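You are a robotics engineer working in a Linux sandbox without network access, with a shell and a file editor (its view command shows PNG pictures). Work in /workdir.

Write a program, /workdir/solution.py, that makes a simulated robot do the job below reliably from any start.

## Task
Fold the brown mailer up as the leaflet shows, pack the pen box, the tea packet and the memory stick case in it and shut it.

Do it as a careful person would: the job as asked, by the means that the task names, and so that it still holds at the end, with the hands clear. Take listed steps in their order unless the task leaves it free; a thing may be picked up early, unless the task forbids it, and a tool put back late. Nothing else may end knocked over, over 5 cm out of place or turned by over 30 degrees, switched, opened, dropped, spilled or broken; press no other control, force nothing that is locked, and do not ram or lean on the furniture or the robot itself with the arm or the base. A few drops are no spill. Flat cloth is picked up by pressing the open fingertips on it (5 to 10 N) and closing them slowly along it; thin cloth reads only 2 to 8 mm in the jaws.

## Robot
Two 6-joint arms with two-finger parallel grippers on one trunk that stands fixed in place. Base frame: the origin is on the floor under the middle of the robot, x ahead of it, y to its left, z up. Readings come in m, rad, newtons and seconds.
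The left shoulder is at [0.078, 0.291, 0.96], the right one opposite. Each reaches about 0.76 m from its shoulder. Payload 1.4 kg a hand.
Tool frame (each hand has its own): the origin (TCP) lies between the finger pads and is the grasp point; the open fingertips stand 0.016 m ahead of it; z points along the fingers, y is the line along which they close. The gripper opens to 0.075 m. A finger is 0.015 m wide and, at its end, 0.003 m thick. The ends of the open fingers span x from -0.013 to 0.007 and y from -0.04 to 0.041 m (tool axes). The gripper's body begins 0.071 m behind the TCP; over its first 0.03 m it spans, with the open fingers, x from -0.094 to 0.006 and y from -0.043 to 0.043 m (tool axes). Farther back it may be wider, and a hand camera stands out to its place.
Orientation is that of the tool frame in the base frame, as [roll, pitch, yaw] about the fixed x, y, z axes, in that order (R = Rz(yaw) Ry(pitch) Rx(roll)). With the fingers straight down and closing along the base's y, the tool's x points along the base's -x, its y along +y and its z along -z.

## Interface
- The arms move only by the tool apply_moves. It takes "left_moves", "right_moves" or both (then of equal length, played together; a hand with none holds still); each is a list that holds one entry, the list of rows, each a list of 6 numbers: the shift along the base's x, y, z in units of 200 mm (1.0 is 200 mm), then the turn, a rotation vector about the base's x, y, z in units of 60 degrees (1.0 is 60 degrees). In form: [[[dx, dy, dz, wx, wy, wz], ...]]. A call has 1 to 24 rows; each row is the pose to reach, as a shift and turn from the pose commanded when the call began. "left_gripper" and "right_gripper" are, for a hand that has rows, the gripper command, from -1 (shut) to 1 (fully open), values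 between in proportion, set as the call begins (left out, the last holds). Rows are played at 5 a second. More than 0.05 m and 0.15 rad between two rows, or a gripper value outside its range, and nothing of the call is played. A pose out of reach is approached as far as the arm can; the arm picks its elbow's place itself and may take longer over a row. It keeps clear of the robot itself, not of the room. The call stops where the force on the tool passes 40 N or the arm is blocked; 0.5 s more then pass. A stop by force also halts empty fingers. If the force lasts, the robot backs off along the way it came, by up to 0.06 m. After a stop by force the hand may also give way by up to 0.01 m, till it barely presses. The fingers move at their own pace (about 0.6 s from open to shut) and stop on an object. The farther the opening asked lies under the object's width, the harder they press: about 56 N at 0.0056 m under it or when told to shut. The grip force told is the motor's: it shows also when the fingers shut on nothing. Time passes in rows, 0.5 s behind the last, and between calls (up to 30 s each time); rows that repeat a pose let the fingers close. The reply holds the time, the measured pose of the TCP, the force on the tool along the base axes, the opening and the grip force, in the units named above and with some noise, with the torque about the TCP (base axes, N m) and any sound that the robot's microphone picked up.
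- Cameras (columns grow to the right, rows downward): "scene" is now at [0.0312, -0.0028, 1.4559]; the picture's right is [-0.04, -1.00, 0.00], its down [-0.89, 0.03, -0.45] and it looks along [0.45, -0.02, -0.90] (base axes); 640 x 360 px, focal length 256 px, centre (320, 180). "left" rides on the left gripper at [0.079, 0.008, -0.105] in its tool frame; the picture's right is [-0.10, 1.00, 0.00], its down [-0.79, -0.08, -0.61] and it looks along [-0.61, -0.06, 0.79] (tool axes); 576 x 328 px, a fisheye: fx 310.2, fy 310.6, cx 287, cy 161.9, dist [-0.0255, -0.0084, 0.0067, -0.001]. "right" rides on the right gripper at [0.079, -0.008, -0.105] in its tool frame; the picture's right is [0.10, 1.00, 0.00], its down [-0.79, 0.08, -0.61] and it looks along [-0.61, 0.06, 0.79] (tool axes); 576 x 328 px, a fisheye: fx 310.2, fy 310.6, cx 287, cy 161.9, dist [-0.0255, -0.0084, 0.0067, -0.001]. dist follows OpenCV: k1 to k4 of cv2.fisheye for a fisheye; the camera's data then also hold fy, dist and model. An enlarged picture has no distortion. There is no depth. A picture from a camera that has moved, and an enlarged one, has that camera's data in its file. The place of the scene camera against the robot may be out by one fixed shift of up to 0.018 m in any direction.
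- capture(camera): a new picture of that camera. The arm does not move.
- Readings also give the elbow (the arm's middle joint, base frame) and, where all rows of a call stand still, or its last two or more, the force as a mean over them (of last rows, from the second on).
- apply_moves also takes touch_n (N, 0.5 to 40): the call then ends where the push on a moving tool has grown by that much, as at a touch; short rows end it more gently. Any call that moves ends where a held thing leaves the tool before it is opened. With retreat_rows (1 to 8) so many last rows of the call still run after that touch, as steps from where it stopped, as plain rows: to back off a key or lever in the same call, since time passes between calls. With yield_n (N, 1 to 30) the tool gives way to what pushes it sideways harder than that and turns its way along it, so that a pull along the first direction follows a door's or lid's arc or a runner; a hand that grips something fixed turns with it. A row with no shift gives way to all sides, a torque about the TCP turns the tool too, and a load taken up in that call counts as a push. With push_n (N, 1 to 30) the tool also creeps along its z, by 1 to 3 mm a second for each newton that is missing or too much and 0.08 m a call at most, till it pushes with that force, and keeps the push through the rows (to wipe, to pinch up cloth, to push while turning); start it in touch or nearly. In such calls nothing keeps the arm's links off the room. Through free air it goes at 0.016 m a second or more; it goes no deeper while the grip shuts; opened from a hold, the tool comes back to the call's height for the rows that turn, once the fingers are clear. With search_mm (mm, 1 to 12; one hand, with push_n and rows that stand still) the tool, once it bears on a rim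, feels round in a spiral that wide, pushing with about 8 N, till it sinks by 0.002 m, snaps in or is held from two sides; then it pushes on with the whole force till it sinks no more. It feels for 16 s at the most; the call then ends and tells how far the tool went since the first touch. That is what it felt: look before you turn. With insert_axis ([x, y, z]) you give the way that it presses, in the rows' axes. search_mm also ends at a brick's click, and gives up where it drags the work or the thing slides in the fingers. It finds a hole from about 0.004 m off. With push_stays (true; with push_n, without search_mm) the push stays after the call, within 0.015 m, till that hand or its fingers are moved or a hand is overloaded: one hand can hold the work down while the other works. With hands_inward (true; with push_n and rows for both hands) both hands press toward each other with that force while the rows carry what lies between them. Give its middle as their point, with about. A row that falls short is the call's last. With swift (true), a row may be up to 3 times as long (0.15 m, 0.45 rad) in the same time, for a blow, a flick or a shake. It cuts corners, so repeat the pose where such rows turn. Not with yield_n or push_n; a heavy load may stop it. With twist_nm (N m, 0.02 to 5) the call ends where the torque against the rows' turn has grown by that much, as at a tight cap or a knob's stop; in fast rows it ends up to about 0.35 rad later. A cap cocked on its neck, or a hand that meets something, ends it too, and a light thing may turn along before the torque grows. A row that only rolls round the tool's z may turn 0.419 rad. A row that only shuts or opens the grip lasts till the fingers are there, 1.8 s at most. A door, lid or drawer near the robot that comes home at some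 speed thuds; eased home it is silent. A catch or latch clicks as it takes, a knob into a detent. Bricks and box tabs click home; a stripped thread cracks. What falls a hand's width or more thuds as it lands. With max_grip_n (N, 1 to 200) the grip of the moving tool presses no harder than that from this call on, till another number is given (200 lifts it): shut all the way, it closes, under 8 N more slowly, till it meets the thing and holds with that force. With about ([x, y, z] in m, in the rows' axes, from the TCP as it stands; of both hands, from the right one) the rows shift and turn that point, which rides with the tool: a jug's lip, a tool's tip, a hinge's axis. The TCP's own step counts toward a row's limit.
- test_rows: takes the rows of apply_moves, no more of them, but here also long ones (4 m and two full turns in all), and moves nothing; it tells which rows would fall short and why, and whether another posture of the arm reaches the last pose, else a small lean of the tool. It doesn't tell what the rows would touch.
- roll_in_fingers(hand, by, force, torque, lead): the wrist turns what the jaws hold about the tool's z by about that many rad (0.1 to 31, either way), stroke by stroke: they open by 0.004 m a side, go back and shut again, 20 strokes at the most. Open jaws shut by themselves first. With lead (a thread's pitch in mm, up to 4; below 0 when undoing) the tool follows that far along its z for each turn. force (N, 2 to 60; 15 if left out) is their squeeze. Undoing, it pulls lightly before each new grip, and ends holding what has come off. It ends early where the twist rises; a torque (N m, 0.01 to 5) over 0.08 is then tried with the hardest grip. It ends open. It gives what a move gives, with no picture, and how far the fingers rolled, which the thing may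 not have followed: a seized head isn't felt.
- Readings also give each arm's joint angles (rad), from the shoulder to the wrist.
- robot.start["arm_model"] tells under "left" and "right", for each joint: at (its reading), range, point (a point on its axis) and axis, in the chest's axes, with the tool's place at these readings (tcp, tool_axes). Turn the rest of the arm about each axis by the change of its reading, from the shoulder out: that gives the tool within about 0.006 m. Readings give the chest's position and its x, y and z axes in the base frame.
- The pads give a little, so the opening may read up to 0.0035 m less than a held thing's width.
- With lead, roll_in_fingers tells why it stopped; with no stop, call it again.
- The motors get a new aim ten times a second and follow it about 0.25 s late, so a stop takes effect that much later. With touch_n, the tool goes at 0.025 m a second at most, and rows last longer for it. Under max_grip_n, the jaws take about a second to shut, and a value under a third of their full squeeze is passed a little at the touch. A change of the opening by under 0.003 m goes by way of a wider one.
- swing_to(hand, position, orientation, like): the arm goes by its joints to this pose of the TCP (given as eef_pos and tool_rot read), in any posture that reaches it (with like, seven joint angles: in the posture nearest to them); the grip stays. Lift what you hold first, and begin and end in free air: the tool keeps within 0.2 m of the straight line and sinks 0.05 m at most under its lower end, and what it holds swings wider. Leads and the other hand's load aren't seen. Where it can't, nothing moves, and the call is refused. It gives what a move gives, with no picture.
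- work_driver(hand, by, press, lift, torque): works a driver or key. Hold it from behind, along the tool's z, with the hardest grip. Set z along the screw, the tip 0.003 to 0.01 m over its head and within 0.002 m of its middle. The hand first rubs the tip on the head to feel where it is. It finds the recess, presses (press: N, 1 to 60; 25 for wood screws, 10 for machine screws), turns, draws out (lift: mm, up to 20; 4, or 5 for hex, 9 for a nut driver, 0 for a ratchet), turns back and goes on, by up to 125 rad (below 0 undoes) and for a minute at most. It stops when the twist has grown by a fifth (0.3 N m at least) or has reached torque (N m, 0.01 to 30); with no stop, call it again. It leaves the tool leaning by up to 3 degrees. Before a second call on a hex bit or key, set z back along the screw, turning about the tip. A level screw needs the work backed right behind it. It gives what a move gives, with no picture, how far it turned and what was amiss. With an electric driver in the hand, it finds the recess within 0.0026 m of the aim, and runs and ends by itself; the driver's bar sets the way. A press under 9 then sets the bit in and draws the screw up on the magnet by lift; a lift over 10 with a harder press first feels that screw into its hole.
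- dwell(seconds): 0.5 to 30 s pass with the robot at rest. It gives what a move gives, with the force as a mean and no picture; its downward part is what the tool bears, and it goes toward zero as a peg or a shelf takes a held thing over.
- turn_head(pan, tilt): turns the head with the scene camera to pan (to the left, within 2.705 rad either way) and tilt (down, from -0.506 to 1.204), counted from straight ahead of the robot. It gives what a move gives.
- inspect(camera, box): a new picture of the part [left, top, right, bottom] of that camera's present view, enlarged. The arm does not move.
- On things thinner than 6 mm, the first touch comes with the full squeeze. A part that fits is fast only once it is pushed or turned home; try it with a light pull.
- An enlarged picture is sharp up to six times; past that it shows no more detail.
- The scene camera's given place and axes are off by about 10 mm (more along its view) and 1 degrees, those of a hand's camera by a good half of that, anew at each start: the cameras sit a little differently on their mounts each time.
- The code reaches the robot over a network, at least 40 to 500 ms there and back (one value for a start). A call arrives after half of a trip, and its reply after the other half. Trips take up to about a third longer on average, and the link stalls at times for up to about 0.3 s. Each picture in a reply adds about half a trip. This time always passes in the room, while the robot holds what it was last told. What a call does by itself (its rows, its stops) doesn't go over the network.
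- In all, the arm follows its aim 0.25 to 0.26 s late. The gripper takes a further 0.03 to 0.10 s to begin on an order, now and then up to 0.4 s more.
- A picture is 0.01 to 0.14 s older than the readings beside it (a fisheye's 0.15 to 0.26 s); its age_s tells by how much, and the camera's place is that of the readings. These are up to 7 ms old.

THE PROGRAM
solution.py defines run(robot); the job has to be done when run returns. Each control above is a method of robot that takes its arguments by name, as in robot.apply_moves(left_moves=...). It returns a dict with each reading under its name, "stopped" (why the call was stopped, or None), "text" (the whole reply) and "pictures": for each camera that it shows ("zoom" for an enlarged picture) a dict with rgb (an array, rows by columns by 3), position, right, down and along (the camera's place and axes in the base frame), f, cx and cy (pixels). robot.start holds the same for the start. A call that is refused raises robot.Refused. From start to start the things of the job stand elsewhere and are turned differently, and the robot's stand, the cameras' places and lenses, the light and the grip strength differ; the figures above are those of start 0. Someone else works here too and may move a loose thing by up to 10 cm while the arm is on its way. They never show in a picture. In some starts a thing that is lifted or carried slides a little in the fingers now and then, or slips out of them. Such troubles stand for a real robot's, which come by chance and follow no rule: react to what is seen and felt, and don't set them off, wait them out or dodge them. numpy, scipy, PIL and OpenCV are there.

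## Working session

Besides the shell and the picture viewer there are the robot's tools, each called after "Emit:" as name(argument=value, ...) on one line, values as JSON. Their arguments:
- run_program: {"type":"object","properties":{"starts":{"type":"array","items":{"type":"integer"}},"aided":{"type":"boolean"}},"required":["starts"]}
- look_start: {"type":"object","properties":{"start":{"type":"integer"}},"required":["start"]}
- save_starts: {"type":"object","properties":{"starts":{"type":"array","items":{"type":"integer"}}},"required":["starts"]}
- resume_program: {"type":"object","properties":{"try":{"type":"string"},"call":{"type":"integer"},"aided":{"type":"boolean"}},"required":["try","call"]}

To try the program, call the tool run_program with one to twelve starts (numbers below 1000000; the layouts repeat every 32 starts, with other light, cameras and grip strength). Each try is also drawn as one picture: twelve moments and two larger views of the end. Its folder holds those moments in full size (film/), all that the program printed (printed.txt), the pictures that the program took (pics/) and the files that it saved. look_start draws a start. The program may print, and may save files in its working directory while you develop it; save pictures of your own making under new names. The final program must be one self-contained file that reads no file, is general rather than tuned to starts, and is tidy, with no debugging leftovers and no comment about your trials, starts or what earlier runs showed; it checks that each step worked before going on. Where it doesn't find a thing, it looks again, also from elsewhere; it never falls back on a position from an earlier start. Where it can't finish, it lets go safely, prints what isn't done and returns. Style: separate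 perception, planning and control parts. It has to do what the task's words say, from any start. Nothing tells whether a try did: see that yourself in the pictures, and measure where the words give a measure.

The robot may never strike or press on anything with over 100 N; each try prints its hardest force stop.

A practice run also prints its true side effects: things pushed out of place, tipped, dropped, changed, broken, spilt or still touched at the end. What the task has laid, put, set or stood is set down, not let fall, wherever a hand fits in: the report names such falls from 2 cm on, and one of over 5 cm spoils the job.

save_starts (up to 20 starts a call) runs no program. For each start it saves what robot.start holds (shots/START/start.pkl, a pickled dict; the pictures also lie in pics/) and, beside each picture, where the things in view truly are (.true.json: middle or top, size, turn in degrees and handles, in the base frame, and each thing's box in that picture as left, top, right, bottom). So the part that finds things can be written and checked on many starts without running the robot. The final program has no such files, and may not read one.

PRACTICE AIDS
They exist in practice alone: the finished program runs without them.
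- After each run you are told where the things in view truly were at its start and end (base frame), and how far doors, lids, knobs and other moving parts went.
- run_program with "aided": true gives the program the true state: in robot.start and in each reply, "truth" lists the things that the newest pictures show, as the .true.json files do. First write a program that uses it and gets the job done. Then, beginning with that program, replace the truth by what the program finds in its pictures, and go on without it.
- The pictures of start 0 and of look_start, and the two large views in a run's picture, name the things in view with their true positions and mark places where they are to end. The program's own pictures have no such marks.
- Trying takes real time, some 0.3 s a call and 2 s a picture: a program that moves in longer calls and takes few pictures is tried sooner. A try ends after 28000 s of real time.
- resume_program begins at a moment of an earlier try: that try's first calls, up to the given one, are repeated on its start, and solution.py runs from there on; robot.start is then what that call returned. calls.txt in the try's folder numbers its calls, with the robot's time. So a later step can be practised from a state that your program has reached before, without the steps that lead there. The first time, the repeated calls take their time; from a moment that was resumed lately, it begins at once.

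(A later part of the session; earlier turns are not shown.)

```bash
cd /workdir && cat src/a_math.py src/b_arm.py src/c_model.py src/x_dev.py lg.sh dev/ed.py
```

```text
"""Folds the roll-end mailer, packs three things in it and shuts it.

Lengths are in mm and angles in degrees, except where the robot is spoken to.
The mailer's frame lies on the table under the middle of its base: x to the
robot's right, y toward the lid, z up.
"""
import math
import re
from collections import namedtuple
from itertools import product
from operator import itemgetter

import cv2
import numpy as np
from scipy.optimize import least_squares
from scipy.spatial.transform import Rotation

LEFT, RIGHT = -1, 1
HANDS = {LEFT: "left", RIGHT: "right"}


class Failed(Exception):
    """A step of the job could not be done."""


class Hitch(Failed):
    """One go at a step went wrong; the step may be tried again."""


# ---------------------------------------------------------------- geometry

def vec(*values):
    return np.array(values, float)


def unit(v):
    return np.asarray(v, float) / np.linalg.norm(v)


def sin(angle):
    return np.sin(np.radians(angle))


def cos(angle):
    return np.cos(np.radians(angle))


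def wrap(angle, period=360.0):
    return (angle + period / 2) % period - period / 2


def turn(rotation_vector):
    return Rotation.from_rotvec(np.radians(rotation_vector)).as_matrix()


def turn_of(matrix):
    return np.degrees(Rotation.from_matrix(matrix).as_rotvec())


def rx(angle):
    return turn([angle, 0, 0])


def ry(angle):
    return turn([0, angle, 0])


def rz(angle):
    return turn([0, 0, angle])


def span(first, last, step):
    """Even steps from just after first to last."""
    return np.linspace(first, last, int(math.ceil(abs(last - first) / step - 1e-9)) + 1)[1:]


class Pose(namedtuple("Pose", "p R")):
    """A place and axes."""

    def __matmul__(self, other):
        return Pose(self.p + self.R @ other.p, self.R @ other.R)

    def inverse(self):
        return Pose(-self.R.T @ self.p, self.R.T)

    def of(self, points):
        return np.asarray(points, float) @ self.R.T + self.p

    def local(self, points):
        return (np.asarray(points, float) - self.p) @ self.R

    def shifted(self, by):
        return Pose(self.p + by, self.R)

    def toward(self, other, part):
        return Pose(self.p + (other.p - self.p) * part, turn(turn_of(other.R @ self.R.T) * part) @ self.R)

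    @property
    def yaw(self):
        return math.degrees(math.atan2(self.R[1, 0], self.R[0, 0]))


SAME = Pose(np.zeros(3), np.eye(3))
UP = vec(0, 0, 1)


# ---------------------------------------------------------------- the arms

DOWN = np.diag([-1.0, 1.0, -1.0])
TIP = vec(0, 0, 16)
CORNER = vec(6, 0, 16)
PALM = vec(6, 0, -71)
JOINT_LOW = vec(-2.583, -1.536, 0.035, -1.536, 0.035, -2.059)
JOINT_HIGH = vec(3.019, 2.059, 3.054, 1.536, 3.107, 2.059)
JOINT_STIFFNESS = vec(72, 72, 72, 12, 12, 10) * 1000
WRIST_GAP = 145
UPPER_ARM, FOREARM, FOREARM_BEND = 264.0, math.hypot(245, 60), math.atan2(60, 245)


def joints_for(hand, pose):
    """The joint angles (rad) of a tool pose, and how far they are from their limits."""
    wrist = pose.of([-44, 0, -166.4]) - vec(60, -300 * hand, 960)
    heading = math.atan2(wrist[1], wrist[0])
    ahead = vec(math.cos(heading), math.sin(heading), 0)
    aside = vec(-ahead[1], ahead[0], 0)
    fingers = pose.R[:, 2]
    pitch = math.atan2(-fingers[2], fingers @ ahead)
    out = wrist @ ahead - 20 - 74 * math.cos(pitch)
    height = wrist[2] + 74 * math.sin(pitch)
    spare = UPPER_ARM + FOREARM - math.hypot(out, height)
    reach = float(np.clip(math.hypot(out, height), 50, UPPER_ARM + FOREARM - 1))
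    slope = math.atan2(height, out)
    upper = slope + math.acos((UPPER_ARM ** 2 + reach ** 2 - FOREARM ** 2) / (2 * UPPER_ARM * reach))
    fore = FOREARM_BEND - slope + math.acos((FOREARM ** 2 + reach ** 2 - UPPER_ARM ** 2) / (2 * FOREARM * reach))
    cross_axis = np.cross(aside, ahead * math.cos(pitch) - UP * math.sin(pitch))
    roll = math.atan2(np.cross(pose.R[:, 0], cross_axis) @ fingers, cross_axis @ pose.R[:, 0])
    q = vec(heading * hand, math.pi / 2 - upper, fore + upper, pitch - fore,
            math.pi / 2 + math.asin(np.clip(fingers @ aside, -1, 1)), -roll * hand)
    return q, min((q - JOINT_LOW).min(), (JOINT_HIGH - q).min(), spare / 100)


def arm_at(hand, q):
    """The joints' places and axes, and the tool's pose, at these joint angles."""
    y = -300 * hand
    places = [(60, y, 920), (80, y, 960), (80, y, 1224), (325, y, 1284), (325, y, 1210), (325, y, 1210)]
    axes = [(0, 0, hand), (0, 1, 0), (0, 1, 0), (0, 1, 0), (1, 0, 0), (0, 0, -hand)]
    moved, joints = SAME, []
    for place, axis, angle in zip(places, axes, np.degrees(q) - [0, 0, 90, 90, 90, 0]):
        joints.append((moved.of(place), moved.R @ axis))
        swing = turn(vec(*axis) * angle)
        moved = moved @ Pose(place - swing @ place, swing)
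    places, axes = map(np.array, zip(*joints))
    return places, axes, moved @ Pose(vec(281, y, 1043.6), DOWN)


def eased(hand, pose):
    """The pose, with the hand leant back about its fingertips if the wrist cannot bend that far."""
    for _ in range(25):
        q, _ = joints_for(hand, pose)
        if q[3] < JOINT_HIGH[3] - 0.06:
            break
        R = turn(vec(math.sin(q[0] * hand), -math.cos(q[0]), 0)) @ pose.R
        pose = Pose(pose.of(TIP) - R @ TIP, R)
    return pose


def unwound(hand, start, path):
    """The path, with a pose put in wherever the shortest turn would take the wrist past its end."""
    poses = []
    for first, last in zip([start] + path, path):
        q = np.array([joints_for(hand, pose)[0] for pose in (first, last)])
        if np.ptp(q[:, 5]) > 2.2:
            poses.append(Pose((first.p + last.p) / 2, arm_at(hand, q.mean(0))[2].R))
        poses.append(last)
    return poses


def pushing(hand, pose, force, tip=TIP):
    """The command that makes the soft arm rest at this pose while its tip exerts this force."""
    q, _ = joints_for(hand, pose)
    places, axes, free = arm_at(hand, q)
    bent = arm_at(hand, q + np.cross(axes, free.of(tip) - places) @ force / JOINT_STIFFNESS)[2]
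    return Pose(pose.p + bent.p - free.p, bent.R @ free.R.T @ pose.R)


def exerted(hand, command, reached, tip=TIP):
    """The force at the tip that keeps the soft arm this far from its command."""
    q, _ = joints_for(hand, reached)
    places, axes, tool = arm_at(hand, q)
    weight = vec(1, 1, 1, 3, 3, 3)
    levers = np.cross(axes, tool.of(tip) - places) * weight[:, None]
    torques = JOINT_STIFFNESS * (joints_for(hand, command)[0] - q) * weight
    return np.linalg.lstsq(levers, torques, rcond=None)[0]


# ---------------------------------------------------------------- control

class Arms:
    """Moves the two hands along lists of poses and keeps the readings."""

    def __init__(self, robot):
        self.robot = robot
        self.reading = robot.start
        self.clicks = 0
        self.carrying = False
        self.offset = {hand: np.zeros(3) for hand in HANDS}
        self.command = {hand: self.pose(hand) for hand in HANDS}

    def pose(self, hand):
        name = HANDS[hand]
        return Pose(vec(*self.reading[name + "_eef_pos"]) * 1000 + self.offset[hand],
                    Rotation.from_euler("xyz", self.reading[name + "_tool_rot"]).as_matrix())

    def correct(self, hand, by):
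        """Takes it that the hand is really this far from where it was thought to be."""
        self.offset[hand] = self.offset[hand] + by
        self.command[hand] = self.command[hand].shifted(by)

    def opening(self, hand):
        return self.reading[HANDS[hand] + "_gripper_width"] * 1000

    def force(self, hand, tip=TIP):
        return exerted(hand, self.command[hand], self.pose(hand), tip)

    def rows(self, paths, step, swing):
        rows = {hand: [] for hand in paths}
        now = {hand: self.command[hand] for hand in paths}
        for k in range(max(map(len, paths.values()))):
            goal = {hand: path[min(k, len(path) - 1)] for hand, path in paths.items()}
            count = max(1, *(math.ceil(max(np.linalg.norm(goal[hand].p - now[hand].p) / step,
                                           np.linalg.norm(turn_of(goal[hand].R @ now[hand].R.T)) / swing))
                             for hand in paths))
            for hand in paths:
                rows[hand] += [now[hand].toward(goal[hand], i / count) for i in range(1, count + 1)]
            now = goal
        return rows

    def move(self, paths, step=35, swing=8, jaws=None, wait=0, **options):
        """Plays the paths together; jaws gives openings in mm. The card snaps and slips, so one stop is passed over."""
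        jaws = jaws or {}
        paths = {hand: [eased(hand, pose) for pose in (path if isinstance(path, list) else [path])] for hand, path in paths.items()}
        paths = {hand: unwound(hand, self.command[hand], path) for hand, path in paths.items()}
        paths.update({hand: [self.command[hand]] for hand in jaws if hand not in paths})
        rows = {hand: poses + poses[-1:] * wait for hand, poses in self.rows(paths, step, swing).items()}
        for hand, opening in jaws.items():
            options[HANDS[hand] + "_gripper"] = float(np.clip(opening / 37.5 - 1, -1, 1))
        stops = 0
        while any(rows.values()):
            for hand, poses in rows.items():
                start = self.command[hand]
                options[HANDS[hand] + "_moves"] = [[
                    [*((pose.p - start.p) / 200).tolist(), *(turn_of(pose.R @ start.R.T) / 60).tolist()]
                    for pose in poses[:24]]]
            self.reading = self.robot.apply_moves(**options)
            self.clicks += str(self.reading.get("heard", "")).count("click")
            stop = self.reading["stopped"]
            trouble = stop or next((f"{key}: {value}" for key, value in self.reading.items() if "out of reach" in key), None)
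            if not trouble:
                self.command.update({hand: poses[:24][-1] for hand, poses in rows.items()})
                rows = {hand: poses[24:] for hand, poses in rows.items()}
                continue
            holding = {hand: [self.command[hand]] for hand in HANDS if stop}
            self.command.update({hand: self.pose(hand) for hand in holding | rows})
            row, stops = re.search(r"row (\d+)", trouble), stops + 1
            if stop and self.carrying or stops > (1 if stop else 3) or not row:
                raise Hitch(trouble)
            rows = self.rows(holding | {hand: poses[min(int(row[1]), len(poses) - 1):] for hand, poses in rows.items()}, step, swing)

    def jaws(self, hand, opening, **options):
        self.move({}, jaws={hand: opening}, wait=2, **options)


def held(out=0.0, back=0.0, twist=0.0):
    """Tool axes for the right hand in the mailer's frame: fingers down and closing along x, the hand
    twisted about the vertical, then leaning back toward the robot and out toward +x."""
    return ry(out) @ rx(back) @ rz(twist) @ np.array([[0.0, -1, 0], [-1, 0, 0], [0, 0, -1]])


class Side:
    """One hand at work in the mailer's frame, which is mirrored for the left hand."""

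    def __init__(self, arms, hand, frame):
        self.arms, self.hand, self.frame = arms, hand, frame
        self.mirror = vec(hand, 1, 1)

    def aim(self, point, axes, force=None, tip=TIP):
        """The command that puts the tool's point tip at this point, exerting this force."""
        tip = tip * vec(1, self.hand, 1)
        R = self.frame.R @ (self.mirror[:, None] * axes * vec(1, self.hand, 1))
        pose = Pose(self.frame.of(point * self.mirror) - R @ tip, R)
        return pose if force is None else pushing(self.hand, pose, self.frame.R @ (force * self.mirror), tip)

    def place(self, tip=TIP):
        return self.frame.local(self.arms.pose(self.hand).of(tip * vec(1, self.hand, 1))) * self.mirror

    def axes(self):
        return self.mirror[:, None] * (self.frame.R.T @ self.arms.pose(self.hand).R) * vec(1, self.hand, 1)

    def force(self, tip=TIP):
        return self.arms.force(self.hand, tip * vec(1, self.hand, 1)) @ self.frame.R * self.mirror

    def move(self, path, jaws=None, **options):
        self.arms.move({self.hand: path}, jaws=None if jaws is None else {self.hand: jaws}, **options)

    def jaws(self, opening, **options):
        self.arms.jaws(self.hand, opening, **options)



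# ---------------------------------------------------------------- the mailer and what goes in it

TABLE = 740.0
CARD = 3.0
Panel = namedtuple("Panel", "parent hinge outward outline")


def cut_blank():
    """The panels of the flat blank, each after the one that it hangs on."""
    def even(*half):
        return [*half, *((-x, y) for x, y in half[::-1])]

    def strip(near, far):
        return [(near[0], -near[1]), (far[0], -far[1]), far, near]

    ear = [(92.5, 57), (142, 57), (142, 106.5), (117, 121.5), (92.5, 122.5)]
    panels = {
        "base": Panel(None, (0, 0), (0, 1), even((95.7, -54), (95.7, 54))),
        "front wall": Panel("base", (0, -54), (0, -1), even((92.7, -124.6), (92.7, -54))),
        "back wall": Panel("base", (0, 54), (0, 1), even((92.7, 54), (92.7, 124.8))),
        "lid": Panel("back wall", (0, 124.8), (0, 1), even((84.6, 124.8), (84.6, 228.3))),
        "tuck": Panel("lid", (0, 228.3), (0, 1), even((79.2, 228.3), (79.2, 272), (73, 286.5), (58, 292.5)))}
    for hand, name in HANDS.items():
        for part, parent, outline in (
                ("front ear", "front wall", [(x, -y) for x, y in ear]),
                ("back ear", "back wall", ear),
                ("outer wall", "base", strip((95.7, 55.4), (167, 55.4))),
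                ("wall top", name + " outer wall", strip((167, 51.3), (173.6, 51.3))),
                ("inner wall", name + " wall top", strip((173.6, 51.3), (242, 48.4))),
                ("wing", "lid", [(84.6, 127.5), (115, 137.5), (130, 151.5), (145.5, 171.2), (145.5, 200.3), (84.6, 222)])):
            panels[f"{name} {part}"] = Panel(parent, (hand * outline[0][0], 0), (hand, 0),
                                             [(hand * x, y) for x, y in outline])
    return panels


PANELS = cut_blank()
FLAT = {name: 0.0 for name, panel in PANELS.items() if panel.parent}


def panel_poses(frame, folds):
    """Where each panel's part of the flat blank has gone, with the creases folded by these angles."""
    poses = {"base": frame.shifted(CARD / 2 * UP)}
    for name, panel in list(PANELS.items())[1:]:
        hinge = vec(*panel.hinge, 0)
        R = turn(vec(panel.outward[1], -panel.outward[0], 0) * folds[name])
        poses[name] = poses[panel.parent] @ Pose(hinge - R @ hinge, R)
    return poses


def faces(poses):
    return [poses[name].of([(x, y, 0) for x, y in panel.outline]) for name, panel in PANELS.items()]


def corners(frame, folds):
    return np.vstack(faces(panel_poses(frame, folds)))


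def on_table(x, y, yaw):
    return Pose(vec(x, y, TABLE), rz(yaw))


Thing = namedtuple("Thing", "length width height")
THINGS = {"pen box": Thing(148, 42, 16), "tea packet": Thing(90, 52, 16), "memory stick case": Thing(75, 40, 16)}


def footprint(pose, length, width, height=0):
    return pose.of([(x * length / 2, y * width / 2, height) for x, y in ((-1, -1), (1, -1), (1, 1), (-1, 1))])

# ================================================================ development harness
import sys, pickle, base64, builtins, traceback
np.set_printoptions(precision=1, suppress=True, linewidth=170)
array=np.array
def log(*a,f='log.txt'):
    if OFFLINE: return builtins.print(*a) if f=='log.txt' else None
    for name in {f,'moves.txt'}:
        with open(name,'a') as o: builtins.print(*a,file=o)
class Spy:
    def __init__(s,robot,n):
        s.r=robot; s.n=n; s.start=robot.start; s.Refused=robot.Refused; s.truth={}; s.fresh=set(); s.note(robot.start)
    def note(s,r):
        new={t['name'].replace('brown mailer ','').replace('lid wing','wing').replace('tuck flap','tuck'):t for t in r.get('truth') or []}
        s.truth.update(new); s.fresh=set(new)
    def __getattr__(s,name):
        def call(**k):
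            r=getattr(s.r,name)(**k); s.n+=1; s.note(r)
            extra=[l for l in r['text'].split('\n') if 'out of reach' in l or l.startswith(('stopped','heard'))]
            if extra: log('  !!',s.n,where(),' | '.join(extra).replace(', approached as far as the arm can','')[:170])
            return r
        return call
def where():
    f=sys._getframe(1)
    while f and f.f_code.co_name in('move','call','jaws','where','_move','both','follow','bend','shut_on_card','pinch','look','_look','<lambda>'): f=f.f_back
    return f'{f.f_code.co_name}:{f.f_lineno-f.f_code.co_firstlineno}'
def short(k): return {'front wall':'FW','back wall':'BW'}.get(k) or (k[0].upper()+''.join(w[0] for w in k.split()[1:]) if ' ' in k else k)
SEEN={}
def true_frame(spy,name='brown mailer'):
    m=spy.truth.get(name)
    return m and on_table(m['centre'][0]*1000,m['centre'][1]*1000,m['yaw'])
def changes(spy):
    new={k:t['now'] for k,t in spy.truth.items() if 'now' in t and abs(t['now']-SEEN.get(k,0))>0.9}; SEEN.update(new)
    m=spy.truth.get('brown mailer')
    return ' '.join(f'{short(k)}={a:.0f}' for k,a in new.items())+(f" @{m['centre'][0]*1000:.0f},{m['centre'][1]*1000:.0f},{m['yaw']:.0f}"+(f" T{m['tilt']}" if m['tilt'] else '') if m else '')
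real_move=Arms.move
def _move(self,paths,*a,**k):
    try: real_move(self,paths,*a,**k)
    finally:
        if WATCH and where().split(':')[0] in WATCH: self.robot.capture(camera='scene')
        if JOB.frame: log(self.robot.n,where(),*[f"{HANDS[h][0]}{JOB.side(h).place().round().astype(int)} F{JOB.side(h).force()} w{self.opening(h):.1f} R{np.linalg.norm(self.reading[HANDS[h]+'_ft_force']):.0f}" for h in set(paths)|set(k.get('jaws') or ())],changes(self.robot),f='moves.txt')
Arms.move=_move
real_fit=MailerFinder.fit
def _fit(self,frame,folds,doubts,*a):
    out=real_fit(self,frame,folds,doubts,*a); spy=JOB.arms.robot; T=true_frame(spy)
    groups=doubts; doubts=[k for d in doubts for k in d]
    tf={k:spy.truth[k]['now'] for k in FLAT if k in spy.fresh and 'now' in spy.truth[k]}
    odd=out[2]<0.85 or any(abs(out[1][k]-tf.get(k,out[1][k]))>6 for k in doubts)
    log(spy.n,'look q%.2f'%out[2],*['%s %.0f/%s'%(short(k),out[1][k],'%.0f'%tf[k] if k in tf else '?') for k in doubts],'e%.0f,%.0f,%.1f'%(*(out[0].p-T.p)[:2],out[0].yaw-T.yaw) if T else '',changes(spy),f='log.txt' if odd or doubts else 'moves.txt')
    pickle.dump(dict(pic=PIC[0],mount=tuple(JOB.eyes.mount),cast=JOB.eyes.cast,poses={h:tuple(JOB.arms.pose(h)) for h in HANDS},frame=tuple(frame),folds=folds,doubts=groups,more=a,true=tf),open('look_%03d.pkl'%spy.n,'wb'))
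    return out
MailerFinder.fit=_fit
PIC=[None]; real_marked=Eyes.marked
def _marked(self,p): PIC[0]=p; return real_marked(self,p)
Eyes.marked=_marked
real_things=Eyes.things
def _things(self,names,low,high):
    out=real_things(self,names,low,high); spy=self.robot; bad=False; txt=[]
    for k in names:
        T=true_frame(spy,k)
        if k not in out: txt.append(k[0]+' none'); bad=True
        elif T: e=(out[k].p-T.p)[:2]; y=wrap(out[k].yaw-T.yaw,180); txt.append('%s@%.0f,%.0f e%.0f,%.0f,%.0f'%(k[0],*T.p[:2],*e,y)); bad|=np.linalg.norm(e)>14 or abs(y)>7
    log(spy.n,'things',*txt,f='log.txt' if bad else 'moves.txt')
    pickle.dump(dict(pic=PIC[0],mount=tuple(self.mount),cast=self.cast,light=self.card_light,poses={h:tuple(JOB.arms.pose(h)) for h in HANDS},args=(names,low,high)),open('things_%03d.pkl'%spy.n,'wb'))
    return out
Eyes.things=_things
real_off=Eyes.off_middle
def _off(self,name,pose):
    o=real_off(self,name,pose); spy=self.robot; log(spy.n,'offmid %.0f/%s'%(o,'%.0f'%true_frame(spy).local(true_frame(spy,name).p)[0] if name in spy.fresh else '?')); return o
Eyes.off_middle=_off
real_match=match_fingertips
def match_fingertips(job,aims):
    real_match(job,aims); T=true_frame(job.arms.robot)
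    log('matched',(job.frame.p-T.p)[:2] if T else '',job.arms.offset[RIGHT][:2])
def _hitch(self,*a): Exception.__init__(self,*a); log('  HITCH',JOB.arms.robot.n,str(a[0])[:110])
Hitch.__init__=_hitch
def print(*a): log(*a); builtins.print(*a)
def logged(stage):
    def go(job):
        log(f'== {stage.__name__} {job.arms.robot.n}',f='moves.txt'); stage(job)
        if OFFLINE: return
        spy=job.arms.robot; keep=lambda o,*no: {k:v for k,v in o.__dict__.items() if k not in no}
        flat=lambda d: eval(repr(d),dict(globals(),Pose=lambda p,R:('Pose',p,R)))
        with np.printoptions(precision=12,threshold=100000):
            st=dict(n=spy.n,truth=spy.truth,job=repr(keep(job,'arms','eyes','table')),eyes=repr(keep(job.eyes,'arms','robot','whole')),arms=repr(keep(job.arms,'robot','reading')),
                whole={**job.eyes.whole,'rgb':None},table=(job.table.front,job.table.right,np.packbits(job.table.clutter)),reading={k:v for k,v in job.arms.reading.items() if k not in('pictures','text','truth')})
        pickle.dump(st,open('state_%03d.pkl'%spy.n,'wb')); log(f'== {stage.__name__} done {spy.n} t{job.arms.reading["clock"]:.0f}',changes(spy))
    go.__name__=stage.__name__
    return go
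real_run=run; real_Job=Job
def run(robot):
    global JOB,Job,STAGES
    state=pickle.loads(base64.b64decode(STATE)) if STATE else None
    spy=Spy(robot,state['n'] if state else 0); JOB=job=real_Job(spy); Job=lambda robot: job
    if state:
        spy.truth={**state['truth'],**spy.truth}; changes(spy)
        job.__dict__.update(eval(state['job'])); job.eyes.__dict__.update(eval(state['eyes'])); job.arms.__dict__.update(eval(state['arms'])); job.arms.reading=state['reading']
        job.eyes.whole={**state['whole'],'rgb':np.zeros((360,640,3),np.uint8)}
        area=Map((120,-620),(760,420)); job.table=Table(*state['table'][:2],area,np.unpackbits(state['table'][2])[:area.shape[0]*area.shape[1]].reshape(area.shape))
    names=[s.__name__ for s in STAGES]; todo=[]
    for t in TODO:
        if '..' in t: a,b=t.split('..'); todo+=STAGES[names.index(a) if a else 0:names.index(b)+1 if b else None]
        else: todo.append(eval('lambda job: '+t) if '(' in t else eval(t))
    STAGES=[logged(s) for s in todo]
    try: real_run(spy)
    except Exception: log(*[l[:150] for l in traceback.format_exc().split('\n')[5:] if l.startswith(('  File','<run','R','T','V','K','N','I','A','F','H','c','U','Z'))][-5:])
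    if spy.truth: log('END',' '.join(f"{short(k)}={t['now']:.0f}" for k,t in spy.truth.items() if 'now' in t),*[f"{k[0]}{true_frame(spy).local(vec(*spy.truth[k]['centre'])*1000).round().astype(int)}" for k in THINGS if k in spy.truth])
# terse logs: lg.sh [NNN ...]
R=$(ls -d /workdir/runs/* | tail -1); [ -z "$1" ] && set -- $(basename $R | cut -c1-3)
for n in "$@"; do for R in /workdir/runs/${n}_*; do echo "#### $(basename $R)"; python3 /workdir/dev/terse.py $R/log.txt; done; done
def sub(p,a,b,n=1):
    p='/workdir/src/'+p+'.py'; s=open(p).read(); assert a in s,(p,a); open(p,'w').write(s.replace(a,b) if n==0 else s.replace(a,b,n))
def between(p,a,b,new):
    p='/workdir/src/'+p+'.py'; s=open(p).read(); i=s.index(a); j=s.index(b,i) if b else len(s); open(p,'w').write(s[:i]+new+s[j:])
```

```bash
cd /workdir && cat src/e_plan.py src/o_things.py
```

```text
# ---------------------------------------------------------------- planning

HOVER = 45
Grip = namedtuple("Grip", "hold put opening")


def choose_stand(table):
    """Where the mailer is folded: within both hands' reach, well on the table and short of what stands at its back."""
    return on_table(max(np.clip(392, table.front + 97, table.front + 195), 372), 40, -90)


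def touch_spots(frame):
    """Poses in which the right fingertips touch the flat blank in full view of the camera, the handiest first."""
    def rated(point, out, back):
        axes = rz(-90) @ held(out, back)
        pose = Pose(point - axes @ TIP, axes)
        margin = min(joints_for(RIGHT, pose.shifted(height * UP))[1] for height in (0, 100))
        return min(margin, 0.15) - np.linalg.norm((point[:2] - (390, 0)) * (2, 1)) / 2000 - back / 400, pose

    points = frame.of([(x, y, CARD) for x, y in ((48, 15), (48, -60), (130, 0), (205, 10), (205, -15), (40, 90), (-10, -40))])
    spots = [max((rated(point, *lean) for lean in product((30, 40), (0, 14, 28))), key=itemgetter(0)) for point in points]
    return [pose for _, pose in sorted(spots, key=itemgetter(0), reverse=True)]


def work_room(table, frame, stand):
    """The part of the table that the blank and the fingers need, on its way to the stand and there."""
    polygons = [face for part in np.linspace(0, 1, 7) for face in faces(panel_poses(frame.toward(stand, part), FLAT))]
    polygons += [footprint(stand @ Pose(vec(*centre, 0), np.eye(3)), *size)
                 for centre, size in (((255, 0), (50, 70)), ((150, 90), (50, 70)))]
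    return cv2.dilate(table.area.paint(polygons), np.ones((7, 7)))


def lies_on(area, mask, name, pose):
    """Whether a thing reaches more than a little way into a part of the table."""
    return (area.paint([footprint(pose, THINGS[name].length - 14, THINGS[name].width - 14)]) * mask).any()


def finger_room(pose, along, others):
    """How wide the jaws can be at this place on a thing without touching the others."""
    near = [pose.local(np.linspace(first, last, 30))
            for other, place in others.items() for outline in [footprint(place, *THINGS[other][:2])]
            for first, last in zip(outline, np.roll(outline, 1, 0))]
    sides = [abs(y) for x, y, _ in np.vstack(near + [vec(0, 100, 0)]) if abs(x - along) < 22]
    return 2 * (min(sides) - 6)


def choose_grip(name, pose, others, goal, lift):
    """The best way for the right hand to take a thing and set it down at the goal, or None.
    The hand leans only toward its camera, where its fingers are slim."""
    thing, best = THINGS[name], (-np.inf, None)

    def margin(tool, height):
        return min(joints_for(RIGHT, tool.shifted(h * UP))[1] for h in (0, height))

    for flip, along in product((0, 180), (0, thing.length / 7)):
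        place = pose @ Pose(np.zeros(3), rz(flip))
        opening = np.clip(finger_room(place, -along, others), thing.width + 6, min(thing.width + 30, 75))
        for lean, cant, turned in product((0, 10, 20, 30, 38), (0, 7, -7, 14, -14), (0, 180)):
            tip, R = vec(-along, 0, 2 + 7 * sin(lean) + thing.width / 2 * sin(abs(cant))), ry(-lean) @ DOWN
            hold = place @ Pose(tip - rx(cant) @ R @ TIP, rx(cant) @ R)
            put = goal @ Pose(np.zeros(3), rz(turned)) @ Pose(tip - R @ TIP, R)
            least = min(margin(hold, HOVER), margin(put, lift), 0.3)
            twist = abs(joints_for(RIGHT, hold)[0][5] - joints_for(RIGHT, put)[0][5])
            score = least + min(opening - thing.width, 20) / 100 - lean / 300 - abs(cant) / 80 - along / 300 - twist / 30
            if least > 0.02 and score > best[0]:
                best = score, Grip(hold, put, opening)
    return best[1]


def free_spots(table, room, name, pose, others):
    """Places for a thing outside the work room, clear of the table's edges and of all else; the nearest come first."""
    thing, area = THINGS[name], table.area
    own = area.paint([footprint(pose, thing.length + 40, thing.width + 40)])
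    taken = np.float32((table.clutter > own) | area.paint([footprint(place, *THINGS[other][:2]) for other, place in others.items()]))
    barred = np.float32((area.points[..., 0] < table.front + 5) | (area.points[..., 1] < table.right + 5))
    taken *= 1 - np.float32((area.points[..., 0] < table.front + 15) | (area.points[..., 1] < table.right + 15))
    spots, patch = [], Map((-99, -99), (100, 100))
    for yaw in range(0, 180, 15):
        def hits(mask, length, width):
            shape = np.float32(patch.paint([footprint(on_table(0, 0, yaw), length, width)]))
            return cv2.filter2D(mask, -1, shape) > 0.5

        free = ~(hits(barred, *thing[:2]) | hits(np.float32(room), thing.length + 14, thing.width + 14) | hits(taken, thing.length + 14, thing.width + 14) | hits(taken, 50, thing.width + 44))
        spots += [on_table(x, y, yaw) for x, y, _ in area.points[::3, ::3][free[::3, ::3]] if y < -60 and x < 600]
    return sorted(spots, key=lambda spot: np.linalg.norm(spot.p - pose.p) + abs(wrap(spot.yaw - pose.yaw, 180)))


# ---------------------------------------------------------------- control: moving the blank and the things

def reaching(hand, point):
    """Tool axes, in the base frame, with which a hand reaches a point on the table most easily."""
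    away = point[:2] - vec(60, -300 * hand)
    lean = np.interp(np.linalg.norm(away), [380, 630], [0, 42])
    return rz(math.degrees(math.atan2(away[1], away[0]))) @ ry(-lean) @ DOWN


def slide(job, goal, press=7):
    """Drags the flat blank to the goal under two fingertips."""
    spots = {LEFT: vec(-150, 0, 3), RIGHT: vec(195, 0, 3)}

    def aim(hand, frame, lift=0, force=None):
        point = frame.of(spots[hand]) + lift * UP
        R = reaching(hand, point)
        pose = Pose(point - R @ TIP, R)
        return pose if force is None else pushing(hand, pose, force)

    start = job.frame
    job.arms.move({hand: [aim(hand, start, 100), aim(hand, start, 15)] for hand in HANDS}, jaws={LEFT: 0, RIGHT: 0})
    job.arms.move({hand: aim(hand, start, 0, -press * UP) for hand in HANDS}, step=8)
    paths = {}
    for hand in HANDS:
        way = goal.of(spots[hand]) - start.of(spots[hand])
        force = press * (0.5 * way / max(np.linalg.norm(way), 4) - UP)
        paths[hand] = [aim(hand, start.toward(goal, part), 0, force) for part in np.linspace(0, 1, 5)]
    job.arms.move(paths, step=15)
    job.arms.move({hand: [aim(hand, goal, 0, -press * UP), aim(hand, goal, 60)] for hand in HANDS}, step=15)
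    job.frame = goal
    rest(job, *HANDS)


def match_fingertips(job, aims):
    """Touches the blank lightly and, from where the fingertips are seen, brings camera and hands to agree."""
    arms = job.arms
    arms.move({hand: [aim.shifted(100 * UP), aim.shifted(20 * UP)] for hand, aim in aims.items()}, jaws=dict.fromkeys(aims, 0))
    arms.move({hand: pushing(hand, aim.shifted(-3 * UP), -3 * UP) for hand, aim in aims.items()}, step=6, wait=2)
    view = job.eyes.view([aim.of(TIP) for aim in aims.values()], 36)
    tools = {hand: arms.pose(hand) for hand in aims}
    tips = {hand: find_fingertip(view, tool, job.frame) for hand, tool in tools.items()}
    arms.move({hand: aim.shifted(30 * UP) for hand, aim in aims.items()}, step=12)
    rest(job, *aims)
    before = job.frame
    look(job)
    if any(tip is None for tip in tips.values()) or np.linalg.norm(job.frame.p - before.p) > 15:
        raise Hitch("the fingertips were not seen on the blank")
    errors = {hand: (tips[hand] - tool.of(CORNER)) * (1, 1, 0) for hand, tool in tools.items()}
    common = np.mean(list(errors.values()), 0)
    job.eyes.shift(-common)
    job.frame = job.frame.shifted(-common)
    for hand, error in errors.items():
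        arms.correct(hand, np.clip(error - common, -6, 6))


def near_corner(table):
    return vec(table.front, table.right) + 10


def find_things(job):
    """Looks for the things that are not yet packed, if need be with the right arm elsewhere."""
    names = [name for name in THINGS if name not in job.packed]
    job.things = {}
    if not names:
        return
    for aside in (None, vec(-60, -70, 60), vec(150, -170, 90), vec(0, 330, 120)):
        if aside is not None:
            job.arms.move({RIGHT: parked(RIGHT).shifted(aside)})
        missing = [name for name in names if name not in job.things]
        job.things.update(job.eyes.things(missing, near_corner(job.table), (730, 130)))
        if len(job.things) == len(names):
            return
    raise Failed("not found: " + ", ".join(name for name in names if name not in job.things))


def others_than(job, name):
    return {other: pose for other, pose in job.things.items() if other != name}


def straddle(job, hold, name):
    """Lowers the open fingers round a thing. Where one lands on top of it, they lift and shift to that side."""
    arms, across = job.arms, unit(hold.R[:, 1] * (1, 1, 0))
    way = None
    for shift in (0, 8, -8, 16, -16):
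        trial = hold.shifted(shift * (way or 0) * across)
        arms.move({RIGHT: [trial.shifted(22 * UP), trial, pushing(RIGHT, trial, -1 * UP)]}, step=9, wait=1)
        if arms.pose(RIGHT).p[2] - hold.p[2] < 7:
            return trial
        way = way or np.sign(arms.force(RIGHT) @ across)
        arms.move({RIGHT: trial.shifted(22 * UP)}, step=12)
    raise Hitch(f"a finger keeps coming down on top of the {name}")


def take(job, name, goal, lift):
    """Takes a thing up from the table, after a last look at it from close above. Returns the grip."""
    arms, thing = job.arms, THINGS[name]
    for _ in range(3):
        pose = job.things[name]
        grip = choose_grip(name, pose, others_than(job, name), goal, lift)
        if not grip:
            raise Hitch(f"the {name} is out of reach")
        arms.move({RIGHT: [grip.hold.shifted(90 * UP), grip.hold.shifted(HOVER * UP)]}, jaws={RIGHT: grip.opening})
        seen = job.eyes.things([name], np.maximum(pose.p[:2] - 120, near_corner(job.table)), pose.p[:2] + 120).get(name)
        if not seen or (np.linalg.norm(seen.p - pose.p) < 10 and abs(wrap(seen.yaw - pose.yaw, 180)) < 10):
            break
        job.things[name] = seen
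    grip = grip._replace(hold=straddle(job, grip.hold, name))
    arms.move({RIGHT: grip.hold}, jaws={RIGHT: 0}, wait=2, max_grip_n=35)
    if abs(arms.opening(RIGHT) - thing.width) > 7:
        raise Hitch(f"the jaws missed the {name}")
    arms.carrying = True
    arms.move({RIGHT: grip.hold.shifted(HOVER * UP)}, step=15)
    return grip


def set_down(job, name, grip):
    arms = job.arms
    arms.move({RIGHT: [grip.put.shifted(12 * UP), pushing(RIGHT, grip.put, -2.5 * UP)]}, step=10, wait=1)
    if abs(arms.opening(RIGHT) - THINGS[name].width) > 7:
        raise Hitch(f"the {name} slipped out")
    lower(arms)
    arms.move({RIGHT: arms.pose(RIGHT)}, jaws={RIGHT: arms.opening(RIGHT) + 6}, wait=2, max_grip_n=200)


def put_aside(job, name, room):
    """Moves a thing out of the work room."""
    pose, others = job.things[name], others_than(job, name)
    spots = (spot for spot in free_spots(job.table, room, name, pose, others)[:200:8] if choose_grip(name, pose, others, spot, HOVER))
    spot = next(spots, None)
    if not spot:
        raise Failed(f"there is no room to put the {name} aside")
    grip = take(job, name, spot, HOVER)
    job.arms.move({RIGHT: grip.put.shifted(HOVER * UP)}, step=25)
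    set_down(job, name, grip)
    job.arms.move({RIGHT: grip.put.shifted(30 * UP)}, step=12)
    rest(job, RIGHT)


def put_in(job, name):
    """Lays a thing in the middle of the tray, on those that are already there."""
    floor = CARD + sum(THINGS[packed].height for packed in job.packed)
    lift = 105 - floor
    grip = take(job, name, job.frame.shifted(floor * UP), lift)
    way_in = [grip.put.shifted(job.frame.R @ vec(x, y, height))
              for x, y, height in ((235, -15, HOVER - floor), (215, -15, lift), (0, -15, lift))]
    job.arms.move({RIGHT: way_in[:3]}, step=28)
    if THINGS[name].length > 120:
        off = job.eyes.off_middle(name, job.frame.shifted(job.frame.R @ vec(0, -15, floor + lift)))
        grip = grip._replace(put=grip.put.shifted(job.frame.R @ vec(-off, 0, 0)))
    job.arms.move({RIGHT: grip.put.shifted((lift - 15) * UP)}, step=15)
    set_down(job, name, grip)
    job.packed.append(name)
    job.arms.move({RIGHT: [grip.put.shifted(25 * UP), grip.put.shifted((lift - 15) * UP)]}, step=14)
    job.arms.move({RIGHT: way_in[2:0:-1]})
    rest(job, RIGHT)
```

```bash
cd /workdir && cat src/d_sight.py
```

```text
# ---------------------------------------------------------------- perception: pictures

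CARD_TINT = vec(0.2, -0.32)
MAP_CELL = 3.0


class View:
    """A picture of the scene camera, with what the robot's own arms hide marked."""

    def __init__(self, picture, mount=SAME, cast=vec(0, 0)):
        axes = Rotation.from_matrix(np.column_stack([picture[key] for key in ("right", "down", "along")]))
        self.pose = Pose(vec(*picture["position"]) * 1000, axes.as_matrix()) @ mount
        self.f, self.centre = picture["f"], vec(picture["cx"], picture["cy"]) - 0.5
        self.rgb = cv2.GaussianBlur(np.float32(picture["rgb"]), (0, 0), 0.7) * np.float32(np.exp([-cast[0], 0, -cast[1]]))
        logs = np.log(self.rgb + 4)
        self.tint = logs[..., ::2] - logs[..., 1:2]
        self.light = np.log(self.rgb.mean(2) + 10)
        self.clear = np.ones(self.light.shape, np.float32)

    def project(self, points, pose=None):
        local = (pose or self.pose).local(points)
        return self.centre + self.f * local[..., :2] / local[..., 2:]

    def rays(self, pixels):
        flat = (np.asarray(pixels, float) - self.centre) / self.f
        return np.concatenate([flat, np.ones_like(flat[..., :1])], -1) @ self.pose.R.T

    def on_plane(self, pixels, height):
        rays = self.rays(pixels)
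        return self.pose.p + rays * (height - self.pose.p[2]) / rays[..., 2:]

    def hide_arm(self, hand, tool):
        places = arm_at(hand, joints_for(hand, tool)[0])[0]
        for first, last, radius in ((places[1], places[2], 50), (places[2], places[3], 50), (places[3], places[4], 55),
                                    (places[4], tool.of([-44, 0, -95]), 62), (tool.of([-44, 0, -70]), tool.of([-20, 0, -35]), 50),
                                    (tool.of([-20, 0, -35]), tool.of(TIP), 24), (places[4], tool.of([85, 0, -105]), 28)):
            for point in np.linspace(first, last, 9):
                size = self.f * radius / self.pose.local(point)[2]
                if 0 < size < 2000:
                    cv2.circle(self.clear, np.int32(self.project(point)).tolist(), int(size), 0, -1)

    def card(self):
        """From 0 to 1, how much each pixel has the card's colour."""
        red, blue = self.tint[..., 0], self.tint[..., 1]
        return above(red - blue, 0.27, 0.2) * above(red, 0.03, 0.1) * above(-red, -0.57, 0.1)

    def colours(self, card_light):
        """From 0 to 1, how much each pixel has the colour of each thing, of the table and of its mat."""
        red, blue, light = self.tint[..., 0], self.tint[..., 1], self.light - card_light
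        grey = above(red, -0.06, 0.04) * above(-red, -0.11, 0.04) * above(blue, -0.18, 0.06)
        return {"pen box": above(blue, 0.15, 0.08) * above(-red, 0.05, 0.06),
                "tea packet": above(-red, 0.14, 0.1) * above(-blue, 0.13, 0.1),
                "memory stick case": grey * above(light, 0.15, 0.2),
                "table": above(-red, 0.07, 0.04) * above(-np.abs(blue - 0.04), -0.1, 0.04) * above(light, -0.35, 0.1),
                "mat": grey * above(-light, -0.15, 0.2)}


def above(value, limit, blur):
    return np.clip((value - limit) / blur + 0.5, 0, 1)


def sample(image, pixels, outside=0.0):
    pixels = np.float32(pixels)
    grid = pixels.reshape(len(pixels), -1, 2)
    return cv2.remap(image, grid, None, cv2.INTER_LINEAR, borderValue=outside).reshape(pixels.shape[:-1] + image.shape[2:])


def paint(shape, polygons):
    mask = np.zeros(shape[:2], np.uint8)
    for polygon in polygons:
        cv2.fillConvexPoly(mask, np.int32(np.round(polygon * 16)), 1, shift=4)
    return mask


class Map:
    """A patch of a level plane, seen from straight above."""

    def __init__(self, low, high, height=TABLE, cell=MAP_CELL):
        self.low, self.cell = vec(*low), cell
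        x, y = np.meshgrid(np.arange(low[0], high[0], cell), np.arange(low[1], high[1], cell))
        self.points = np.dstack([x, y, np.full(x.shape, height)])
        self.shape = x.shape

    def of(self, view, image):
        return sample(image, view.project(self.points))

    def cells(self, points):
        return (np.asarray(points)[..., :2] - self.low) / self.cell

    def paint(self, polygons):
        return paint(self.shape, [self.cells(polygon) for polygon in polygons])


# ---------------------------------------------------------------- perception: the mailer

def rim_of(outline, spacing=6):
    """Points along an outline, and points just inside and just ahead of each."""
    outline = np.array([(x, y, 0) for x, y in outline])
    points = []
    for first, last in zip(outline, np.roll(outline, -1, 0)):
        count = round(np.linalg.norm(last - first) / spacing)
        ahead = unit(last - first)
        inward = np.cross(UP, ahead) * np.sign(np.cross(UP, ahead) @ (outline.mean(0) - first))
        points += [(point, point + inward, point + ahead) for point in np.linspace(first, last, 2 * count + 1)[1::2]]
    return np.array(points)


RIMS = {name: rim_of(panel.outline) for name, panel in PANELS.items()}


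class Sketch:
    """How the mailer would look in a view, if it stood and were folded like this."""

    def __init__(self, view, frame, folds):
        self.view, self.poses = view, panel_poses(frame, folds)
        self.polygons = [view.project(polygon) for polygon in faces(self.poses)]
        self.mask = paint(view.light.shape, self.polygons)

    def edges(self):
        """The points of all panels' rims: in the picture, their outward directions, and whether they can be seen."""
        rims = np.vstack([self.poses[name].of(rim) for name, rim in RIMS.items()])
        pixels, inside, ahead = self.view.project(rims).transpose(1, 0, 2)
        normals = (ahead - pixels)[:, ::-1] * (1, -1)
        normals *= (np.sign(((pixels - inside) * normals).sum(1)) / (np.linalg.norm(normals, axis=1) + 1e-9))[:, None]
        seen = sample(self.view.clear, pixels) > 0.5
        for name, panel in PANELS.items():
            eye, points = self.poses[name].local(self.view.pose.p), self.poses[name].local(rims[:, 0])
            crossing = points[:, :2] + (eye - points)[:, :2] * (points[:, 2] / (points[:, 2] - eye[2]))[:, None]
            outline = np.array(panel.outline)
            sides, offsets = np.roll(outline, -1, 0) - outline, crossing[:, None] - outline
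            turning = sides[:, 0] * offsets[..., 1] - sides[:, 1] * offsets[..., 0]
            seen &= ~(((turning > 0).all(1) | (turning < 0).all(1)) & (points[:, 2] * np.sign(eye[2]) < -1))
        return pixels, normals, seen


class MailerFinder:
    """Fits the folding blank to one view."""

    def __init__(self, view):
        self.view = view
        self.card = view.card()
        self.vote = (2 * self.card - 1) * view.clear
        self.warmth = view.rgb[..., 0] - view.rgb[..., 2]
        slope = np.hypot(*(cv2.Sobel(view.light, cv2.CV_32F, *order) / 8 for order in ((1, 0), (0, 1))))
        self.edge_vote = 2 * (np.minimum(slope / 0.07, 1) - 0.3) * view.clear * cv2.dilate(self.card, np.ones((5, 5)))

    def locate(self, frame, folds, radius, swing):
        """The frame near this one at which the outline covers the card best."""
        area = Map(frame.p[:2] - 420 - radius, frame.p[:2] + 420 + radius)
        votes, best = area.of(self.view, self.vote), (-np.inf, frame)
        border = int(radius / MAP_CELL)
        for yaw in frame.yaw + np.arange(-swing, swing + 1, 3):
            outline = [self.view.on_plane(self.view.project(face), TABLE)
                       for face in faces(panel_poses(on_table(*frame.p[:2], yaw), folds))]
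            scores = cv2.matchTemplate(votes, np.float32(area.paint(outline)[border:-border, border:-border]), cv2.TM_CCORR)
            _, score, _, cell = cv2.minMaxLoc(scores)
            if score > best[0]:
                best = score, on_table(*(frame.p[:2] + (vec(*cell) - border) * MAP_CELL), yaw)
        return best[1]

    def score(self, frame, folds):
        sketch = Sketch(self.view, frame, folds)
        pixels, normals, seen = sketch.edges()
        half = normals[:, ::-1] * (1, -1) * 3 * self.view.f / np.linalg.norm(frame.p - self.view.pose.p)
        lines = np.zeros_like(sketch.mask)
        cv2.polylines(lines, np.int32(np.stack([pixels - half, pixels + half], 1)[seen] * 16), False, 1, 3, shift=4)
        return (sketch.mask * self.vote).sum() + (lines * self.edge_vote).sum()

    def scan(self, frame, folds, choices):
        """The folds with those of the given angles that explain the picture best."""
        trials = [{**folds, **dict(zip(choices, map(float, angles)))} for angles in product(*choices.values())]
        return max([folds] + trials, key=lambda trial: self.score(frame, trial))

    def fit(self, frame, folds, doubts, radius=60, swing=12):
        """The frame and folds in the picture, and how well they fit. Each doubt gives the ranges of one or two folds."""
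        for _ in range(2):
            frame = self.refine(self.locate(frame, folds, radius, swing), folds, [])[0]
            for doubt in doubts:
                folds = self.scan(frame, folds, {name: np.arange(low, high + 1, 2 * len(doubt)) for name, (low, high) in doubt.items()})
            radius, swing = 12, 3
        frame, _, _, share = self.refine(frame, folds, list(FLAT))
        for doubt in doubts:
            folds = self.scan(frame, folds, {name: folds[name] + np.arange(-3, 4) for name in doubt})
        return frame, folds, share

    def refine(self, frame, folds, names, level=False):
        """Pulls the outline onto the card's edges, by the frame, the named folds and, if asked, the camera's tilt and height.
        Returns the frame, the folds, the camera's pose and the share of the outline that was met."""
        def state(values):
            tilt = turn([*values[3:5], 0]) if level else np.eye(3)
            camera = Pose(self.view.pose.p + level * values[5] * UP, tilt @ self.view.pose.R)
            return (on_table(*(frame.p[:2] + values[:2]), frame.yaw + values[2]),
                    {**folds, **{name: folds[name] + change for name, change in zip(names, values[6:])}}, camera)

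        def rim(values):
            place, angles, camera = state(values)
            poses = panel_poses(place, angles)
            return self.view.project(np.vstack([poses[name].of(rim[:, 0]) for name, rim in RIMS.items()]), camera)

        values, doubt = np.zeros(6 + len(names)), vec(50, 50, 10, 1, 1, 12, *[2] * len(names))
        spread = 0.5 * self.view.f / np.linalg.norm(frame.p - self.view.pose.p)
        for reach in (9, 5, 3):
            sketch = Sketch(self.view, *state(values)[:2])
            pixels, normals, seen = sketch.edges()
            seen &= (sample(sketch.mask, pixels + 3 * normals) + sample(sketch.mask, pixels + 6 * normals)) == 0
            if seen.sum() < 20:
                return frame, folds, self.view.pose, 0
            pixels, normals, steps = rim(values)[seen], normals[seen], np.arange(-reach, reach + 0.1, 0.25)
            line = pixels[:, None] + normals[:, None] * steps[:, None]
            drop = sample(self.warmth, line - normals[:, None]) - sample(self.warmth, line + normals[:, None])
            found = line[np.arange(len(line)), drop.argmax(1)]
            good = (sample(self.card, found - 3 * normals) - sample(self.card, found + 3 * normals)) > 0.5

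            def misses(values):
                return ((found - rim(values)[seen]) * normals).sum(1)[good] - spread

            values = least_squares(lambda v: np.r_[misses(v), v / doubt], values, loss="soft_l1", f_scale=0.7,
                                   x_scale=doubt, max_nfev=12).x
        return (*state(values), (np.abs(misses(values)) < 2.5).sum() / len(good))


def find_lid_crease(view, frame, folds):
    """The fold of a lid that is well down, from the first step in brightness on the way from its hinge to the front."""
    crease = [(hand * x, PANELS["tuck"].hinge[1], 0) for hand in HANDS for x in range(53, 71)]
    for angle in range(53, 104):
        pixels = view.project(panel_poses(frame, {**folds, "lid": angle})["lid"].of(crease))
        if abs(np.mean(sample(view.light, pixels - (0, 2)) - sample(view.light, pixels + (0, 2)))) > 0.035:
            break
    return angle


# ---------------------------------------------------------------- perception: the table and the things

Table = namedtuple("Table", "front right area clutter")


def find_table(view, colours):
    """The table's front and right edges, and a map of what lies on it besides the card."""
    area = Map((120, -620), (760, 420))
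    top, clear = area.of(view, colours["table"]) > 0.5, area.of(view, view.clear) > 0.5
    bare = top | (area.of(view, colours["mat"] + view.card()) > 0.5)
    top = cv2.morphologyEx(np.uint8(top), cv2.MORPH_OPEN, np.ones((5, 5))) > 0
    x, y = area.points[0, :, 0], area.points[:, 0, 1]
    fronts = [x[row.argmax()] for row, seen in zip(top, clear) if row.any() and seen[max(row.argmax() - 3, 0)]]
    rights = [y[row.argmax()] for row, seen in zip(top.T, clear.T) if row.any() and seen[max(row.argmax() - 3, 0)]]
    if min(len(fronts), len(rights)) < 15:
        return None
    clutter = cv2.morphologyEx(np.uint8(~bare & clear), cv2.MORPH_OPEN, np.ones((4, 4)))
    return Table(np.percentile(fronts, 30), np.percentile(rights, 30), area, clutter)


def find_thing(view, colours, name, low, high):
    """The pose of a thing that lies between two corners of the table, or None."""
    thing = THINGS[name]
    area = Map(vec(*low) - 90, vec(*high) + 90, TABLE + 0.75 * thing.height, 2)
    clear = area.of(view, view.clear)
    colour, patch, best = area.of(view, colours[name]) * clear, Map((-90, -90), (91, 91), cell=2), (0.45, None)
    for yaw in range(0, 180, 2):
        inner, outer = (np.float32(patch.paint([footprint(on_table(0, 0, yaw), thing.length + more, thing.width + more)]))
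                        for more in (3, 22))
        ring = outer - inner
        seen = np.maximum(cv2.matchTemplate(clear, inner / inner.sum(), cv2.TM_CCORR), 0.75)
        scores = cv2.matchTemplate(colour, inner / inner.sum() - 1.2 * ring / ring.sum(), cv2.TM_CCORR) / np.sqrt(seen)
        _, score, _, cell = cv2.minMaxLoc(scores)
        if score > best[0]:
            best = score, on_table(*(vec(*low) + 2 * vec(*cell)), yaw)
    return best[1]


def find_fingertip(view, tool, frame):
    """Where the near corner of shut fingers touches the flat blank, or None."""
    blank = cv2.erode(Sketch(view, frame, FLAT).mask, np.ones((15, 15))) > 0
    pixels = np.dstack(np.indices(view.light.shape)[::-1])
    expected, behind = view.project([tool.of(CORNER), tool.of(CORNER - (20, 0, 28))])
    scale = view.f / np.linalg.norm(tool.p - view.pose.p)
    card = cv2.morphologyEx(np.uint8(view.card() > 0.5), cv2.MORPH_OPEN, np.ones((3, 3)))
    dark = np.uint8(blank & (card == 0) & (view.light < np.median(view.light[card > 0]) - 0.1)
                    & (np.linalg.norm(pixels - expected, axis=2) < 48 * scale))
    count, parts = cv2.connectedComponents(cv2.morphologyEx(dark, cv2.MORPH_OPEN, np.ones((3, 3))))
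    if count < 2:
        return None
    finger = pixels[parts == np.bincount(parts.ravel())[1:].argmax() + 1]
    lead = finger @ unit(expected - behind)
    corner = finger[lead > lead.max() - 1.5 * scale].mean(0)
    return view.on_plane(corner, TABLE + CARD + 1) if np.linalg.norm(corner - expected) < 42 * scale else None


class Eyes:
    """The scene camera, with what has been learnt of its mount and its colours."""

    def __init__(self, robot, arms):
        self.robot, self.arms = robot, arms
        self.mount, self.cast, self.card_light = SAME, vec(0, 0), 0
        self.whole = None

    def turn(self, pan, tilt):
        self.robot.turn_head(pan=pan, tilt=tilt)
        self.whole = self.robot.capture(camera="scene")["pictures"]["scene"]
        return self.marked(self.whole)

    def marked(self, picture):
        view = View(picture, self.mount, self.cast)
        for hand in HANDS:
            view.hide_arm(hand, self.arms.pose(hand))
        return view

    def view(self, points, margin=16):
        """An enlarged view of these points."""
        whole = View(self.whole, self.mount)
        pixels, size = whole.project(points), vec(*whole.light.shape[::-1])
        box = [*np.clip(pixels.min(0) - margin, 0, size - 40), *np.clip(pixels.max(0) + margin, 40, size)]
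        return self.marked(self.robot.inspect(camera="scene", box=[int(value) for value in box])["pictures"]["zoom"])

    def learn(self, frame):
        """Takes the camera's tilt, height and colours from the flat blank near this frame. Returns its frame, or None."""
        view = self.view(corners(frame, FLAT))
        finder = MailerFinder(view)
        frame, _, camera, share = finder.refine(finder.locate(frame, FLAT, 30, 6), FLAT, [], level=True)
        if share < 0.7:
            return None
        inside = Sketch(view, frame, FLAT).mask * view.clear > 0
        self.mount = self.mount @ view.pose.inverse() @ camera
        self.cast = self.cast + np.median(view.tint[inside], 0) - CARD_TINT
        self.card_light = np.median(view.light[inside])
        return frame

    def shift(self, by):
        self.mount = self.mount.shifted(by @ View(self.whole).pose.R)

    def things(self, names, low, high):
        """The poses of those of the named things that are seen between two corners of the table."""
        view = self.view([(x, y, TABLE) for x in (low[0] - 50, high[0] + 50) for y in (low[1] - 50, high[1] + 50)], 4)
        colours = view.colours(self.card_light)
        found = {name: find_thing(view, colours, name, low, high) for name in names}
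        return {name: pose for name, pose in found.items() if pose}

    def off_middle(self, name, pose):
        """How far along its length a held thing is from this pose, by the strip of it that the hand leaves in view."""
        thing = THINGS[name]
        view = self.view(footprint(pose, thing.length + 100, thing.width + 70))
        band = Map((-thing.length / 2 - 50, -thing.width / 2 - 30), (thing.length / 2 + 50, thing.width / 2 + 10), thing.height / 2, 1)
        colour = sample(view.colours(self.card_light)[name], view.project(pose.of(band.points))) > 0.5
        along = band.points[0, :, 0][cv2.morphologyEx(np.uint8(colour), cv2.MORPH_OPEN, np.ones((4, 4))).any(0)]
        return (along[0] + along[-1]) / 2 if len(along) and abs(np.ptp(along) - thing.length) < 14 else 0
```

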